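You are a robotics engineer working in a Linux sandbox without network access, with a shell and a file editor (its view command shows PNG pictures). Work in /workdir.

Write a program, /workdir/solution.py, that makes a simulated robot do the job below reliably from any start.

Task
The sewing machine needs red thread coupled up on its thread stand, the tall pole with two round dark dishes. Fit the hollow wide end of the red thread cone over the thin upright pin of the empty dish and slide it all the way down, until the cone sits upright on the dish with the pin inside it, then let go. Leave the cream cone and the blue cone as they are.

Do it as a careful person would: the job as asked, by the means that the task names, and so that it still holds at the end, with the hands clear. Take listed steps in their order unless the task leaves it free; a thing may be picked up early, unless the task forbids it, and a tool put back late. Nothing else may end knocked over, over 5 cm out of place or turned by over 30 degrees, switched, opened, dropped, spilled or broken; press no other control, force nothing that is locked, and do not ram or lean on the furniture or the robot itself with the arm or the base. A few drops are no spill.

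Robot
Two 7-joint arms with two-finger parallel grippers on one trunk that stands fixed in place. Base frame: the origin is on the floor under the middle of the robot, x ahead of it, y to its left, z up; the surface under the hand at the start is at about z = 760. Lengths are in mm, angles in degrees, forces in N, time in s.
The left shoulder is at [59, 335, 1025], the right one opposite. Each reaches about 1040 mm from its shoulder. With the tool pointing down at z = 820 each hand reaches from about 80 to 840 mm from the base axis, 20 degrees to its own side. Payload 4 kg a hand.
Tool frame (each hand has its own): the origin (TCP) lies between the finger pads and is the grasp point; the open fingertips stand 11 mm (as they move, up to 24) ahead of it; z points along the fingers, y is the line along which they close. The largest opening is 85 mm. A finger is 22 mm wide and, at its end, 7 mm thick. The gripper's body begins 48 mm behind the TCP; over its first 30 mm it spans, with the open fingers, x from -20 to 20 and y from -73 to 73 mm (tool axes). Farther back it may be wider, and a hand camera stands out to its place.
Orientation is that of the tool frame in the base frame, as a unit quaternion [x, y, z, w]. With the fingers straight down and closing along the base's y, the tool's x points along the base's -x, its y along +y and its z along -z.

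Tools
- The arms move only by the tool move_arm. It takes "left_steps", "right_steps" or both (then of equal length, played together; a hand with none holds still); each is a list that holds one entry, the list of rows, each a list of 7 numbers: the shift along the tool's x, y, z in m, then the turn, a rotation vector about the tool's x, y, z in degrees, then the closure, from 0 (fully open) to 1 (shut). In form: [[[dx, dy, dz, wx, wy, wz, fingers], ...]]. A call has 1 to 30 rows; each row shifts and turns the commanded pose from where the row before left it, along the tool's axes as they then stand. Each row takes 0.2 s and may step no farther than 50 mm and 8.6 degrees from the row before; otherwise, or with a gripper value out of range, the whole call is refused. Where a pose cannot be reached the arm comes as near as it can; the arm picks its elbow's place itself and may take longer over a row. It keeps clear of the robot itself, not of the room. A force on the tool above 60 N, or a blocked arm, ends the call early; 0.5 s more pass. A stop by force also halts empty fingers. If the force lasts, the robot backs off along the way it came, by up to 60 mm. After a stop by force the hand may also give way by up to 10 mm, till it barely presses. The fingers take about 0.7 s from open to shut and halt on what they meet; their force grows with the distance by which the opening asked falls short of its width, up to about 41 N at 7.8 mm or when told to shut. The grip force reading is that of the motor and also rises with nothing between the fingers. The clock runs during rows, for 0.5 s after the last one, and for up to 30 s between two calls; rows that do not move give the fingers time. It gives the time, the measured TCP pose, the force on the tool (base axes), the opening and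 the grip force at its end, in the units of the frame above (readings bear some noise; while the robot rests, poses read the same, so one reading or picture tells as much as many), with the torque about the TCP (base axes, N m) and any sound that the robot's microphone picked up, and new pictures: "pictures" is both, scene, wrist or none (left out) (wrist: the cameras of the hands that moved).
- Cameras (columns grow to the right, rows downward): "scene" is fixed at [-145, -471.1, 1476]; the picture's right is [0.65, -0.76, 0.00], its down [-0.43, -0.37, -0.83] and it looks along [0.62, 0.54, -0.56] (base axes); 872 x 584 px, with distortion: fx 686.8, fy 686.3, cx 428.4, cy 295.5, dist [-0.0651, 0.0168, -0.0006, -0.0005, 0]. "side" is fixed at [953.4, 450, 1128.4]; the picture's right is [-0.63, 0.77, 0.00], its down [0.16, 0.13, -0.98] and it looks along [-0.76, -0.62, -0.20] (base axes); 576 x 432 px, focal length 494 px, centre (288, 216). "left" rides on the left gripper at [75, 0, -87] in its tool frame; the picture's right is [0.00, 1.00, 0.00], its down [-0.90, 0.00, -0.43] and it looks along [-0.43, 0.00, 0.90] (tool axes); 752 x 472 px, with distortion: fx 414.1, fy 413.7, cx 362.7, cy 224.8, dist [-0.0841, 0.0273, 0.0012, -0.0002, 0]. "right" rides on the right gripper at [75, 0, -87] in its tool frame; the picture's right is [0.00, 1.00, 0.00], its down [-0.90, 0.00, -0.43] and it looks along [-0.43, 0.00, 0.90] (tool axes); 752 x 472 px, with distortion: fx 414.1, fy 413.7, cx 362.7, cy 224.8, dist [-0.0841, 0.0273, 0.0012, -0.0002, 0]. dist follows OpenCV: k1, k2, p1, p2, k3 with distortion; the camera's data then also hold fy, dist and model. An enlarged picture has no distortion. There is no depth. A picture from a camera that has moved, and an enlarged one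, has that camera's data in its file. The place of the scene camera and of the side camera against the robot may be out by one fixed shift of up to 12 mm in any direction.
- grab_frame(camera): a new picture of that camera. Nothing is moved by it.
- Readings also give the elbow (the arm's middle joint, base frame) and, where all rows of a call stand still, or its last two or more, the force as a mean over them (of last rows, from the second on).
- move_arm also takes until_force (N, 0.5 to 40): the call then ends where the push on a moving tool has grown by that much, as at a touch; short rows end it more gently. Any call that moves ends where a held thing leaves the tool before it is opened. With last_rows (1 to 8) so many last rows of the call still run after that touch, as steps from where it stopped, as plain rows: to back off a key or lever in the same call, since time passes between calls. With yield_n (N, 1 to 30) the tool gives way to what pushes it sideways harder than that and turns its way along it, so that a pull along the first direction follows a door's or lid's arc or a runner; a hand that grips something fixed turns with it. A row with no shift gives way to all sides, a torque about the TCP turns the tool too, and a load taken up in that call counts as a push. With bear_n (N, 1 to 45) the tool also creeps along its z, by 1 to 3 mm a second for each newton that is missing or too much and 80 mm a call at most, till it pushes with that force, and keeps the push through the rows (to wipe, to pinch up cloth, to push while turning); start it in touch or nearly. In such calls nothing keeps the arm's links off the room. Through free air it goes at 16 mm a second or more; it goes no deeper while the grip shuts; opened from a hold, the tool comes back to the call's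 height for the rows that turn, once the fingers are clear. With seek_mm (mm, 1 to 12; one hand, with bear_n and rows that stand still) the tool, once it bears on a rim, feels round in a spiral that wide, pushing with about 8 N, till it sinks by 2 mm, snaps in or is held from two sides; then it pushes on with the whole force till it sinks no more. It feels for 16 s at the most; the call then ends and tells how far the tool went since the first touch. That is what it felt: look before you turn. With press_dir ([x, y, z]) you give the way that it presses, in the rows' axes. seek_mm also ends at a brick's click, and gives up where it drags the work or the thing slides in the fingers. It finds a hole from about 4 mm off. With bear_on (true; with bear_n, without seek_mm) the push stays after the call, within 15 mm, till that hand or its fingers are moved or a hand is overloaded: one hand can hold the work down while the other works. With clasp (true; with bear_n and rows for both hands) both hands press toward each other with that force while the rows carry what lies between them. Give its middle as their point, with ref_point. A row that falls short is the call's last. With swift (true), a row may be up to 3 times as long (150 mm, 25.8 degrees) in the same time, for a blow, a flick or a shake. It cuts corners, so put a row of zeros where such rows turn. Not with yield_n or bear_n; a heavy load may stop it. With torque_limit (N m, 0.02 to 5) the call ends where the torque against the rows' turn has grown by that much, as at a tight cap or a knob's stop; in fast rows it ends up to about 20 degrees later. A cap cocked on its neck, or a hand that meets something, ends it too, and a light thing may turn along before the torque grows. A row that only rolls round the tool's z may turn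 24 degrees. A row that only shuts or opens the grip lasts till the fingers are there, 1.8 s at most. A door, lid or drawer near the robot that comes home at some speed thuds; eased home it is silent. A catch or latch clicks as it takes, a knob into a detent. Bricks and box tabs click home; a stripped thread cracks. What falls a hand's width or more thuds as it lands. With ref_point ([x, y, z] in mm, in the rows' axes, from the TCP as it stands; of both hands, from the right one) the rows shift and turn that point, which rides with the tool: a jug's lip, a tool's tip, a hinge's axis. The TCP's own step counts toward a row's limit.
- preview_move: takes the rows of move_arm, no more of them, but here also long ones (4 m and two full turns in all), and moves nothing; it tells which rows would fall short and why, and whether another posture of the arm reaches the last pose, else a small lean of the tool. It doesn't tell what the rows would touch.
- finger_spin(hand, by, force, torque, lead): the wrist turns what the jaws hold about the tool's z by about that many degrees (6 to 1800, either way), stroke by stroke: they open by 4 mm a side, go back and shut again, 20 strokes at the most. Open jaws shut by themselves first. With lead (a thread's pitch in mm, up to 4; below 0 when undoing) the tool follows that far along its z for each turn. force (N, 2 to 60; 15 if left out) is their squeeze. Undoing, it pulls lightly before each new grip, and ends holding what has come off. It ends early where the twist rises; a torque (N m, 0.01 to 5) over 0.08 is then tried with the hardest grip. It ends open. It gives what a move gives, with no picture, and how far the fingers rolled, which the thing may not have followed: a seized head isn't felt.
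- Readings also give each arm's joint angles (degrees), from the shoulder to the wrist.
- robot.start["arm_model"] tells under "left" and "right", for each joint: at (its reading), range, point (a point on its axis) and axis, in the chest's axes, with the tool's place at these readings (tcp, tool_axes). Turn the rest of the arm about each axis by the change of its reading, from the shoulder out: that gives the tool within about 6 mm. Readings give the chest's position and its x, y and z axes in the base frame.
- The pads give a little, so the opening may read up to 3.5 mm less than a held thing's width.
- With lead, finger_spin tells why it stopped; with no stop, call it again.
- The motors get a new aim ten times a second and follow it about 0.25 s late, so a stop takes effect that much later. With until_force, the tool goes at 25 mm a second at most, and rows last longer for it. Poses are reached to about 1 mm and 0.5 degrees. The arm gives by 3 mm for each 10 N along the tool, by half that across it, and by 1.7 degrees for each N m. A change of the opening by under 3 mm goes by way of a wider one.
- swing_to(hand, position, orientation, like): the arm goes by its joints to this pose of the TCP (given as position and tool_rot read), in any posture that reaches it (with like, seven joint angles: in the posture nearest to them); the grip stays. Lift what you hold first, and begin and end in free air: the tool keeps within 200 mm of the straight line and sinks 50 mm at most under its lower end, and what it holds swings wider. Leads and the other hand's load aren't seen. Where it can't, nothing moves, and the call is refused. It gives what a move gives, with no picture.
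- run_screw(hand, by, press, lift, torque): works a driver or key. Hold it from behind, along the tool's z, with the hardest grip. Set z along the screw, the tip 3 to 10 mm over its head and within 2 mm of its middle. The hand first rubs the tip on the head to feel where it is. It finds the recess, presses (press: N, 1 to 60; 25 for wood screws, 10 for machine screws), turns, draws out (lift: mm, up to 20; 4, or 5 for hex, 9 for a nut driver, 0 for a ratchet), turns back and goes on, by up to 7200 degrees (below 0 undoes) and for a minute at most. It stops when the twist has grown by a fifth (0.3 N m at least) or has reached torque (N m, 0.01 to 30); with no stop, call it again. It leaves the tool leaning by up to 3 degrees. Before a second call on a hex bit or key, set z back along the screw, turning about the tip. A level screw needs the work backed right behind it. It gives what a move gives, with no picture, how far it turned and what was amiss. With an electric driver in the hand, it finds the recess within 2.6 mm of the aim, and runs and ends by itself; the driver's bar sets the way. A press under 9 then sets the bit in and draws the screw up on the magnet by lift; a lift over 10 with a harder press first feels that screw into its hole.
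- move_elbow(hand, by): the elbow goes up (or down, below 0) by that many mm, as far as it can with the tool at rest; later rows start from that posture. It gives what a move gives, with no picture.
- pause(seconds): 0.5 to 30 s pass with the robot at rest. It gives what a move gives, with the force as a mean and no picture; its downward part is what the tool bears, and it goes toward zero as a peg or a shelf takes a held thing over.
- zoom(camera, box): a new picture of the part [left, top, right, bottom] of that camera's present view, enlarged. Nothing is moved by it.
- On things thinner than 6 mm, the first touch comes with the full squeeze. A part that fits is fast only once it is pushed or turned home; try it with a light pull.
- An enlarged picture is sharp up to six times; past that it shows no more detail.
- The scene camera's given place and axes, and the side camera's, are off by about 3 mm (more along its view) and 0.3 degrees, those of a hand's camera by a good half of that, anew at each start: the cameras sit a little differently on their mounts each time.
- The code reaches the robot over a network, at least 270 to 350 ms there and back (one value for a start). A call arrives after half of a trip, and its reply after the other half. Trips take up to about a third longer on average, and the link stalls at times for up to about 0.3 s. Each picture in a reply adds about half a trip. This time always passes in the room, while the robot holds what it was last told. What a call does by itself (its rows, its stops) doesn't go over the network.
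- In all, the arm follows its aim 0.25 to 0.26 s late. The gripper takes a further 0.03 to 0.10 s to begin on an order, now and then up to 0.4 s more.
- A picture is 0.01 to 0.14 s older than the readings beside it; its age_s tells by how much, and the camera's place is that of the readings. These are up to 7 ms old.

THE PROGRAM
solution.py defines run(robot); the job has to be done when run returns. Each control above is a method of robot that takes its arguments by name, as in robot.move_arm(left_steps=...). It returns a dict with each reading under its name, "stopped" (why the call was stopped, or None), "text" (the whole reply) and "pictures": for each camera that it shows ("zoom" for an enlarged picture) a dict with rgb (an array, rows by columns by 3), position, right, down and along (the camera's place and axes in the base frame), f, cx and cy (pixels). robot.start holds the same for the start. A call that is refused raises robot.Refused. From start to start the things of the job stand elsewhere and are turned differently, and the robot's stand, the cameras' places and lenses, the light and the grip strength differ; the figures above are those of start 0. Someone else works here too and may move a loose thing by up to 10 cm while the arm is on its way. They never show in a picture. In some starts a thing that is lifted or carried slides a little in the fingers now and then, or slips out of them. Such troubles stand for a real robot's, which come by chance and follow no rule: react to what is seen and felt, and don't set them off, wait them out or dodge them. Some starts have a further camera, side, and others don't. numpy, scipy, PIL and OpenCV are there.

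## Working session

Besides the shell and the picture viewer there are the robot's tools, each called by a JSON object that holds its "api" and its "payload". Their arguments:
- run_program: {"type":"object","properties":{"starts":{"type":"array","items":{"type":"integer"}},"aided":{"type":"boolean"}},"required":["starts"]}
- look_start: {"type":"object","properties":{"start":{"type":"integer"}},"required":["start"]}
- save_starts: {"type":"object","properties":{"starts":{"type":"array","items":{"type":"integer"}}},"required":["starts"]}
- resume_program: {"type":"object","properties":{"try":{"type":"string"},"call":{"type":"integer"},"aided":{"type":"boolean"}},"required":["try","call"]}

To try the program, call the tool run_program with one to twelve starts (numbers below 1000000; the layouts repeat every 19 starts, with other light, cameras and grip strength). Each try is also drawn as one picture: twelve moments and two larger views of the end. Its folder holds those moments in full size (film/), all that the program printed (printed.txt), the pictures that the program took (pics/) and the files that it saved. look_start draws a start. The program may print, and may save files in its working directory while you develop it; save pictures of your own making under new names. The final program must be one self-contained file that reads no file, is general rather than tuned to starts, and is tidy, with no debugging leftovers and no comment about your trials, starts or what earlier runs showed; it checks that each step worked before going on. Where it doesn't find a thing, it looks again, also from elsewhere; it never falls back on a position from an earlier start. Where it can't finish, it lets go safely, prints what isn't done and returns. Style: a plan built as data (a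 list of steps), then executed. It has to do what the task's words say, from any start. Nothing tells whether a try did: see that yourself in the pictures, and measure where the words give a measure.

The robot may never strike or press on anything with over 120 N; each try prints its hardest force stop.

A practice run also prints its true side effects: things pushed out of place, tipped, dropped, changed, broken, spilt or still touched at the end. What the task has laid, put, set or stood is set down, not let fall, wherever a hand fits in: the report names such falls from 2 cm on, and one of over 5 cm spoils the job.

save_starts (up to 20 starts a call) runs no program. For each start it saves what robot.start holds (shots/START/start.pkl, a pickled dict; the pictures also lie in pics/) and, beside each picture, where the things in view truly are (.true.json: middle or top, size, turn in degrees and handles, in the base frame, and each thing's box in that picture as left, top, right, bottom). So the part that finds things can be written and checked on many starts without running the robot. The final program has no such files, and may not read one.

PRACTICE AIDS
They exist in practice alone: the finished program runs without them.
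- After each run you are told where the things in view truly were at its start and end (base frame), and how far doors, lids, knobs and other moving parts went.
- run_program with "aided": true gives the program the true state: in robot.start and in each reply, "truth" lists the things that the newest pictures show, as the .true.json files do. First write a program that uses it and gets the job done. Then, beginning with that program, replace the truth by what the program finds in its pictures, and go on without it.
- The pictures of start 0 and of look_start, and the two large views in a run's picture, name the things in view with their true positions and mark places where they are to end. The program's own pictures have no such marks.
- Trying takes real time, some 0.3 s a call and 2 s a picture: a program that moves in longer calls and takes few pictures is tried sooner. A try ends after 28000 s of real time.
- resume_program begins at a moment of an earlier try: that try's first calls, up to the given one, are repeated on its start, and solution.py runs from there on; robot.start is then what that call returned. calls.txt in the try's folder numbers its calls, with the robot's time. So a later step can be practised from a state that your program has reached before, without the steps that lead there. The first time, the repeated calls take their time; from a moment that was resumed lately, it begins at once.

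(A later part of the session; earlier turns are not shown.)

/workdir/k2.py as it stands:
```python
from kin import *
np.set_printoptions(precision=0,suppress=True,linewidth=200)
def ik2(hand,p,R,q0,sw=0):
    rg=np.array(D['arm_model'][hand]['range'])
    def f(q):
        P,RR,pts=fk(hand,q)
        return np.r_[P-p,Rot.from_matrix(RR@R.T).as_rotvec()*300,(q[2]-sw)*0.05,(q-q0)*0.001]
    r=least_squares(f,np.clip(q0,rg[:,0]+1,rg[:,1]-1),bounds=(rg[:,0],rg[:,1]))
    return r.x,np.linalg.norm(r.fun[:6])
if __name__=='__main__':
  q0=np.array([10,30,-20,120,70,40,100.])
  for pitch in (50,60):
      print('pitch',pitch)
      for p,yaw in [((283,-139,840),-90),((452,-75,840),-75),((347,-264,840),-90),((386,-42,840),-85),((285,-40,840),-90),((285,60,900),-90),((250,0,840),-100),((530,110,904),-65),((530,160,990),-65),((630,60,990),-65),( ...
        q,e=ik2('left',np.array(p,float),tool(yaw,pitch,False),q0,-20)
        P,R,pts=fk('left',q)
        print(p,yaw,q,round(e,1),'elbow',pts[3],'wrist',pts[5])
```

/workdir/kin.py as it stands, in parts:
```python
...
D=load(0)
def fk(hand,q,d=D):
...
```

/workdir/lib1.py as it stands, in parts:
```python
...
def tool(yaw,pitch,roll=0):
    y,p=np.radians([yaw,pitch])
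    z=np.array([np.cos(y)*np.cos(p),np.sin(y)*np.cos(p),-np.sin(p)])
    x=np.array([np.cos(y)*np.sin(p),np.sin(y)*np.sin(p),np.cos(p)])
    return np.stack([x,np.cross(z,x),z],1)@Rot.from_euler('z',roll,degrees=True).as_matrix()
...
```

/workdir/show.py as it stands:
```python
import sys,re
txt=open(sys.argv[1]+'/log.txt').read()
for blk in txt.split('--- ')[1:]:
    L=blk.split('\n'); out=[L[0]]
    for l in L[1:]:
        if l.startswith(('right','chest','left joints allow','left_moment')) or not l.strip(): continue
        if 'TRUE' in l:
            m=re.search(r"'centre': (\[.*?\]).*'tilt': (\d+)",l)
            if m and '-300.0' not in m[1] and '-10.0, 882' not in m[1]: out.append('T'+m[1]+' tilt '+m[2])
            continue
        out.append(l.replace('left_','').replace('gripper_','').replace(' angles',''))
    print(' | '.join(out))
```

View /workdir/t.png

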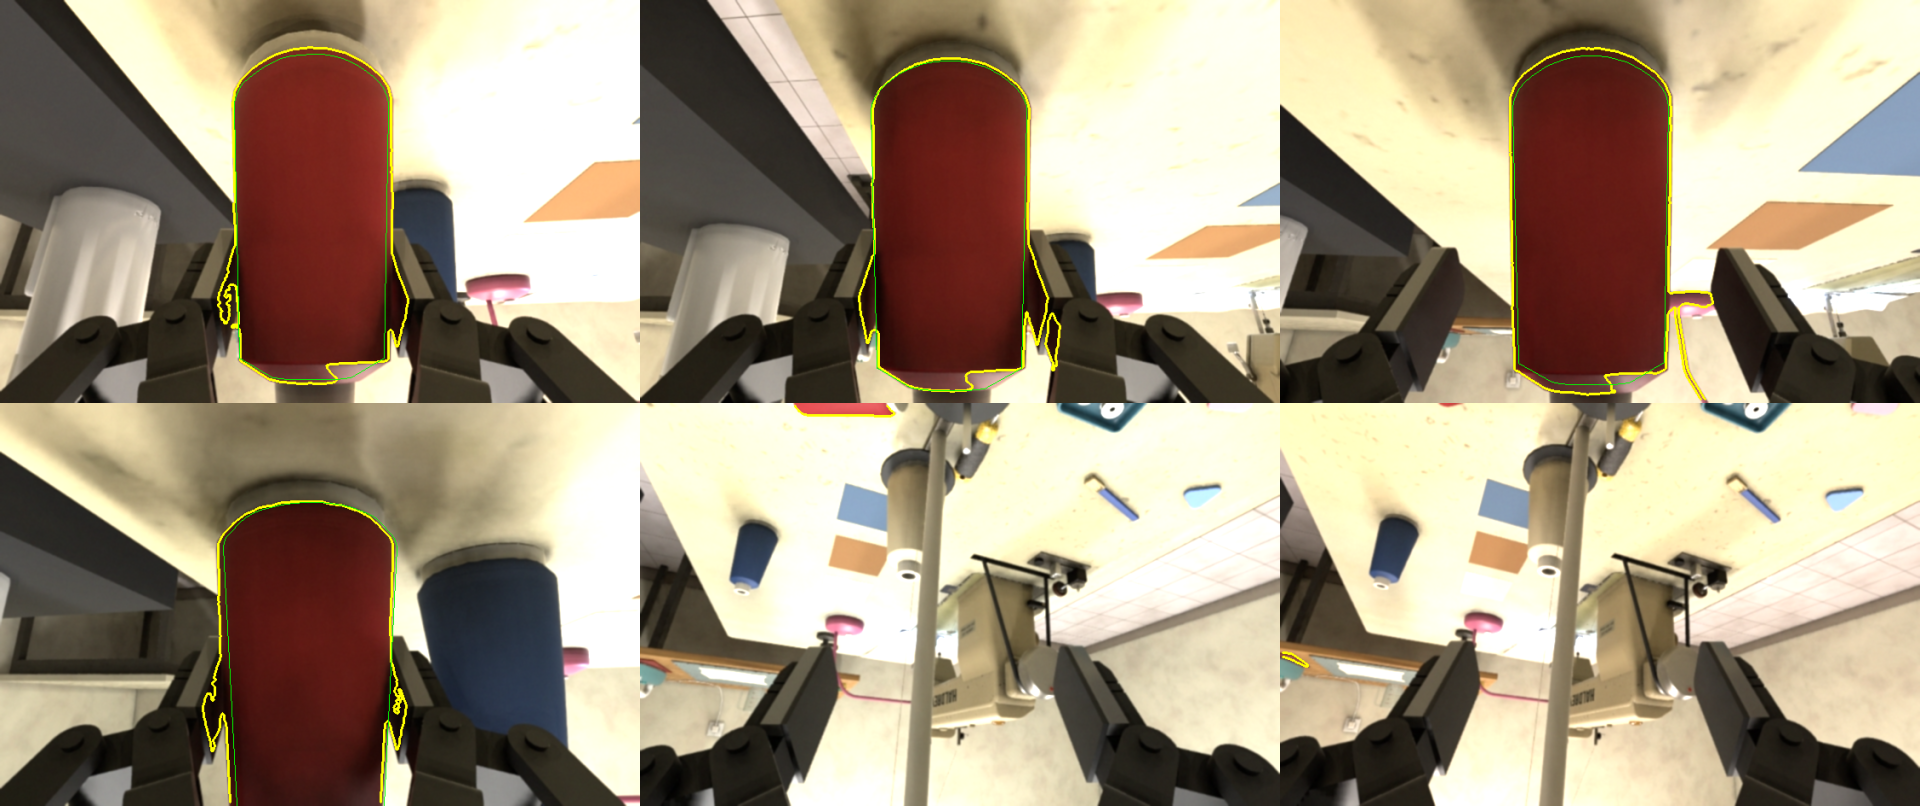

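```bash
cd /workdir && cat > k4.py <<'EOF'
from k2 import *
print(np.array(D['arm_model']['left']['range']).T)
q0=np.array([15,30,-15,125,-90,30,-40.])
for p in [(230,-40),(250,-140),(280,-270),(350,-330),(330,0),(400,-50),(410,60),(410,110),(460,160),(500,-100),(480,-280),(510,60)]:
    az=np.degrees(np.arctan2(p[1]-335,p[0]-59))
    print(p,round(az))
    for off in (-20,-33,-45,-60):
        q,e=ik2('left',np.array([*p,830.]),tool(az+off,45,False),q0,-10); P,R,pts=fk('left',q)
        print('    ',off,q,round(e),'elbow',pts[3])
EOF
python k4.py; for r in 005_start10 006_start13; do python show.py runs/$r | grep -E "^(near|at|over|down)" | sed 's/tool_rot[^|]*|//; s/force[^|]*|//; s/grasp_force[^|]*|//' | cut -c1-260 | head -8; done
```

```text
[[-175. -126. -175.    2. -175. -117. -175.]
 [ 175.  126.  175.  145.  175.  117.  175.]]
(230, -40) -65
     -20 [  13.   44.  -43.  145. -175.   32.   42.] 15 elbow [ 346.  270. 1328.]
     -33 [  30.   37.  -10.  143. -122.   39.    4.] 0 elbow [ 283.  210. 1361.]
     -45 [ 26.  38. -10. 135. -96.  38. -10.] 0 elbow [ 293.  222. 1358.]
     -60 [ 25.  40. -10. 124. -69.  42. -25.] 0 elbow [ 306.  220. 1348.]
(250, -140) -68
     -20 [  46.   38.  -10.  132. -145.   33.   -1.] 0 elbow [ 243.  146. 1356.]
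     -33 [  40.   40.  -10.  126. -114.   32.  -16.] 0 elbow [ 267.  162. 1350.]
     -45 [ 37.  42. -10. 119. -87.  35. -30.] 0 elbow [ 286.  167. 1341.]
     -60 [ 36.  45. -10. 108. -63.  44. -42.] 0 elbow [ 304.  162. 1324.]
(280, -270) -70
     -20 [  53.   45.  -10.  108. -127.   19.  -25.] 0 elbow [ 242.   96. 1324.]
     -33 [ 49.  47. -10. 101. -90.  25. -48.] 0 elbow [ 268.  103. 1312.]
     -45 [ 46.  50. -10.  93. -68.  35. -59.] 0 elbow [ 288.  103. 1296.]
     -60 [ 45.  55. -10.  81. -51.  49. -64.] 0 elbow [ 308.   93. 1268.]
(350, -330) -66
     -20 [ 52.  51. -10.  91. -95.  14. -59.] 0 elbow [ 266.   77. 1291.]
     -33 [ 48.  54. -10.  84. -68.  26. -74.] 0 elbow [ 290.   82. 1275.]
     -45 [ 46.  57. -10.  75. -55.  38. -77.] 0 elbow [ 311.   81. 1253.]
     -60 [ 45.  63. -10.  59. -44.  56. -77.] 0 elbow [ 331.   69. 1213.]
(330, 0) -51
     -20 [   2.   45.  -41.  145. -175.   36.   41.] 2 elbow [ 355.  325. 1325.]
     -33 [  17.   37.  -10.  139. -120.   38.   -0.] 0 elbow [ 305.  262. 1360.]
     -45 [ 13.  38. -10. 132. -94.  37. -14.] 0 elbow [ 314.  275. 1356.]
     -60 [ 12.  41. -10. 121. -67.  42. -28.] 0 elbow [ 329.  276. 1344.]
(400, -50) -48
     -20 [  27.   38.  -10.  132. -144.   33.   -1.] 0 elbow [ 295.  218. 1356.]
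     -33 [  21.   40.  -10.  125. -113.   32.  -16.] 0 elbow [ 313.  241. 1349.]
     -45 [ 17.  42. -10. 118. -86.  35. -31.] 0 elbow [ 328.  252. 1340.]
     -60 [ 16.  45. -10. 107. -62.  44. -42.] 0 elbow [ 348.  253. 1322.]
(410, 60) -38
     -20 [  12.   37.  -10.  144. -147.   42.    7.] 0 elbow [ 309.  282. 1361.]
     -33 [   5.   38.  -10.  137. -119.   37.   -3.] 0 elbow [ 315.  313. 1359.]
     -45 [  2.  39. -10. 129. -93.  37. -17.] 0 elbow [ 323.  328. 1353.]
     -60 [  1.  41. -10. 119. -66.  43. -31.] 0 elbow [ 338.  332. 1341.]
(410, 110) -33
     -20 [ -19.   45.  -43.  145. -175.   34.   42.] 10 elbow [ 335.  433. 1326.]
     -33 [  -3.   37.  -10.  141. -121.   39.    2.] 0 elbow [ 313.  349. 1361.]
     -45 [ -6.  38. -10. 134. -95.  38. -12.] 0 elbow [ 316.  364. 1357.]
     -60 [ -7.  40. -10. 123. -68.  42. -26.] 0 elbow [ 328.  369. 1347.]
(460, 160) -24
     -20 [  -3.   37.  -10.  145. -147.   43.    8.] 0 elbow [ 313.  349. 1361.]
     -33 [ -10.   37.  -10.  138. -119.   37.   -2.] 0 elbow [ 310.  381. 1360.]
     -45 [-14.  39. -10. 130. -93.  37. -16.] 0 elbow [ 313.  397. 1354.]
     -60 [-15.  41. -10. 120. -67.  43. -30.] 0 elbow [ 326.  405. 1342.]
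(500, -100) -45
     -20 [  27.   43.  -10.  112. -132.   21.  -19.] 0 elbow [ 320.  205. 1331.]
     -33 [ 22.  45. -10. 106. -95.  26. -41.] 0 elbow [ 339.  223. 1321.]
     -45 [ 19.  48. -10.  98. -72.  34. -53.] 0 elbow [ 357.  232. 1306.]
     -60 [ 18.  53. -10.  86. -53.  48. -60.] 0 elbow [ 380.  232. 1280.]
(480, -280) -56
     -20 [ 42.  53. -10.  86. -83.  13. -71.] 0 elbow [ 314.  112. 1281.]
     -33 [ 38.  55. -10.  79. -62.  26. -80.] 0 elbow [ 337.  122. 1264.]
     -45 [ 36.  59. -10.  69. -51.  40. -81.] 0 elbow [ 357.  123. 1240.]
     -60 [ 35.  66. -10.  53. -42.  58. -81.] 0 elbow [ 379.  115. 1196.]
(510, 60) -31
     -20 [  10.   39.  -10.  129. -143.   31.   -4.] 0 elbow [ 320.  289. 1353.]
     -33 [   4.   40.  -10.  123. -111.   31.  -20.] 0 elbow [ 331.  316. 1346.]
     -45 [  1.  42. -10. 115. -84.  35. -34.] 0 elbow [ 344.  330. 1336.]
     -60 [ -0.  46. -10. 104. -61.  44. -45.] 0 elbow [ 363.  337. 1317.]
at stopped None | clock: 27.8 | position: [289.5, -145.5, 839.5] |   width: 85.2 |  joint: [26.3, 40.8, -30.0, 119.2, -102.6, 11.7, -27.7] | elbow: [306.8, 215.5, 1344.3] | T[287.0, -146.0, 818.0] tilt 0
near stopped None | clock: 35.6 | position: [399.5, 110.4, 857.4] |   width: 49.4 |  joint: [0.6, 27.3, -10.3, 140.3, -111.2, 29.9, -16.2] | elbow: [249.3, 333.5, 1399.6] | T[400.0, 110.0, 835.0] tilt 1
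over stopped None | clock: 40.2 | position: [529.3, 109.7, 994.6] |   width: 49.4 |  joint: [0.6, 19.3, -6.7, 108.3, -51.2, 41.6, -84.9] | elbow: [199.5, 333.5, 1422.5] | T[530.0, 109.0, 973.0] tilt 0
down stopped stopped in row 21 (left hand): the  clock: 45.4 | position: [529.9, 110.1, 904.0] |  force: [-0.6, 0.2, -0.2] | width: 49.4 |  joint: [-4.9, 29.6, -14.7, 115.1, -65.5, 28.7, -64.6] | elbow: [266.1, 349.7, 1388.8] | stopped in row 21 (left hand): t
at stopped None | clock: 25.5 | position: [378.8, -83.4, 819.5] |   width: 85.4 |  joint: [24.4, 43.4, -9.4, 124.5, -116.3, 35.9, -11.6] | elbow: [325.3, 216.8, 1329.5] | T[379.0, -84.0, 818.0] tilt 0
near stopped None | clock: 32.0 | position: [359.6, 9.2, 976.2] |   width: 51.6 |  joint: [16.5, 7.9, -13.6, 137.8, -105.6, 24.9, -46.4] | elbow: [117.3, 318.3, 1440.1] | T[359.0, 8.0, 974.0] tilt 0
near stopped None | clock: 34.2 | position: [401.0, 109.7, 975.9] |   width: 51.6 |  joint: [0.3, 8.9, -2.4, 136.1, -80.8, 41.5, -50.0] | elbow: [122.9, 336.0, 1440.9] | T[400.0, 109.0, 974.0] tilt 0
near stopped None | clock: 35.7 | position: [439.3, 110.3, 974.5] |   width: 51.6 |  joint: [0.5, 13.0, -2.1, 130.9, -80.1, 41.3, -50.9] | elbow: [157.1, 336.7, 1433.2] | T[439.0, 109.0, 973.0] tilt 1
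near stopped None | clock: 37.8 | position: [358.4, 50.5, 978.4] |   width: 51.6 |  joint: [10.1, 5.1, -9.7, 140.3, -94.6, 31.3, -49.8] | elbow: [98.9, 330.5, 1442.5] | T[358.0, 50.0, 977.0] tilt 0
near stopped None | clock: 39.4 | position: [361.0, 9.0, 976.1] |   width: 51.6 |  joint: [16.2, 8.0, -13.7, 137.5, -104.5, 24.9, -47.3] | elbow: [114.5, 318.6, 1442.0] | T[360.0, 8.0, 975.0] tilt 0
near stopped None | clock: 41.6 | position: [399.7, 111.1, 975.3] |   width: 51.6 |  joint: [-0.2, 9.0, -2.3, 136.8, -81.8, 42.0, -48.1] | elbow: [123.5, 337.3, 1438.4] | T[399.0, 110.0, 974.0] tilt 1
near stopped None | clock: 43.3 | position: [440.8, 109.7, 975.6] |   width: 51.6 |  joint: [0.6, 13.1, -2.1, 130.2, -79.0, 41.4, -52.7] | elbow: [154.9, 332.4, 1433.7] | T[440.0, 109.0, 974.0] tilt 0
```

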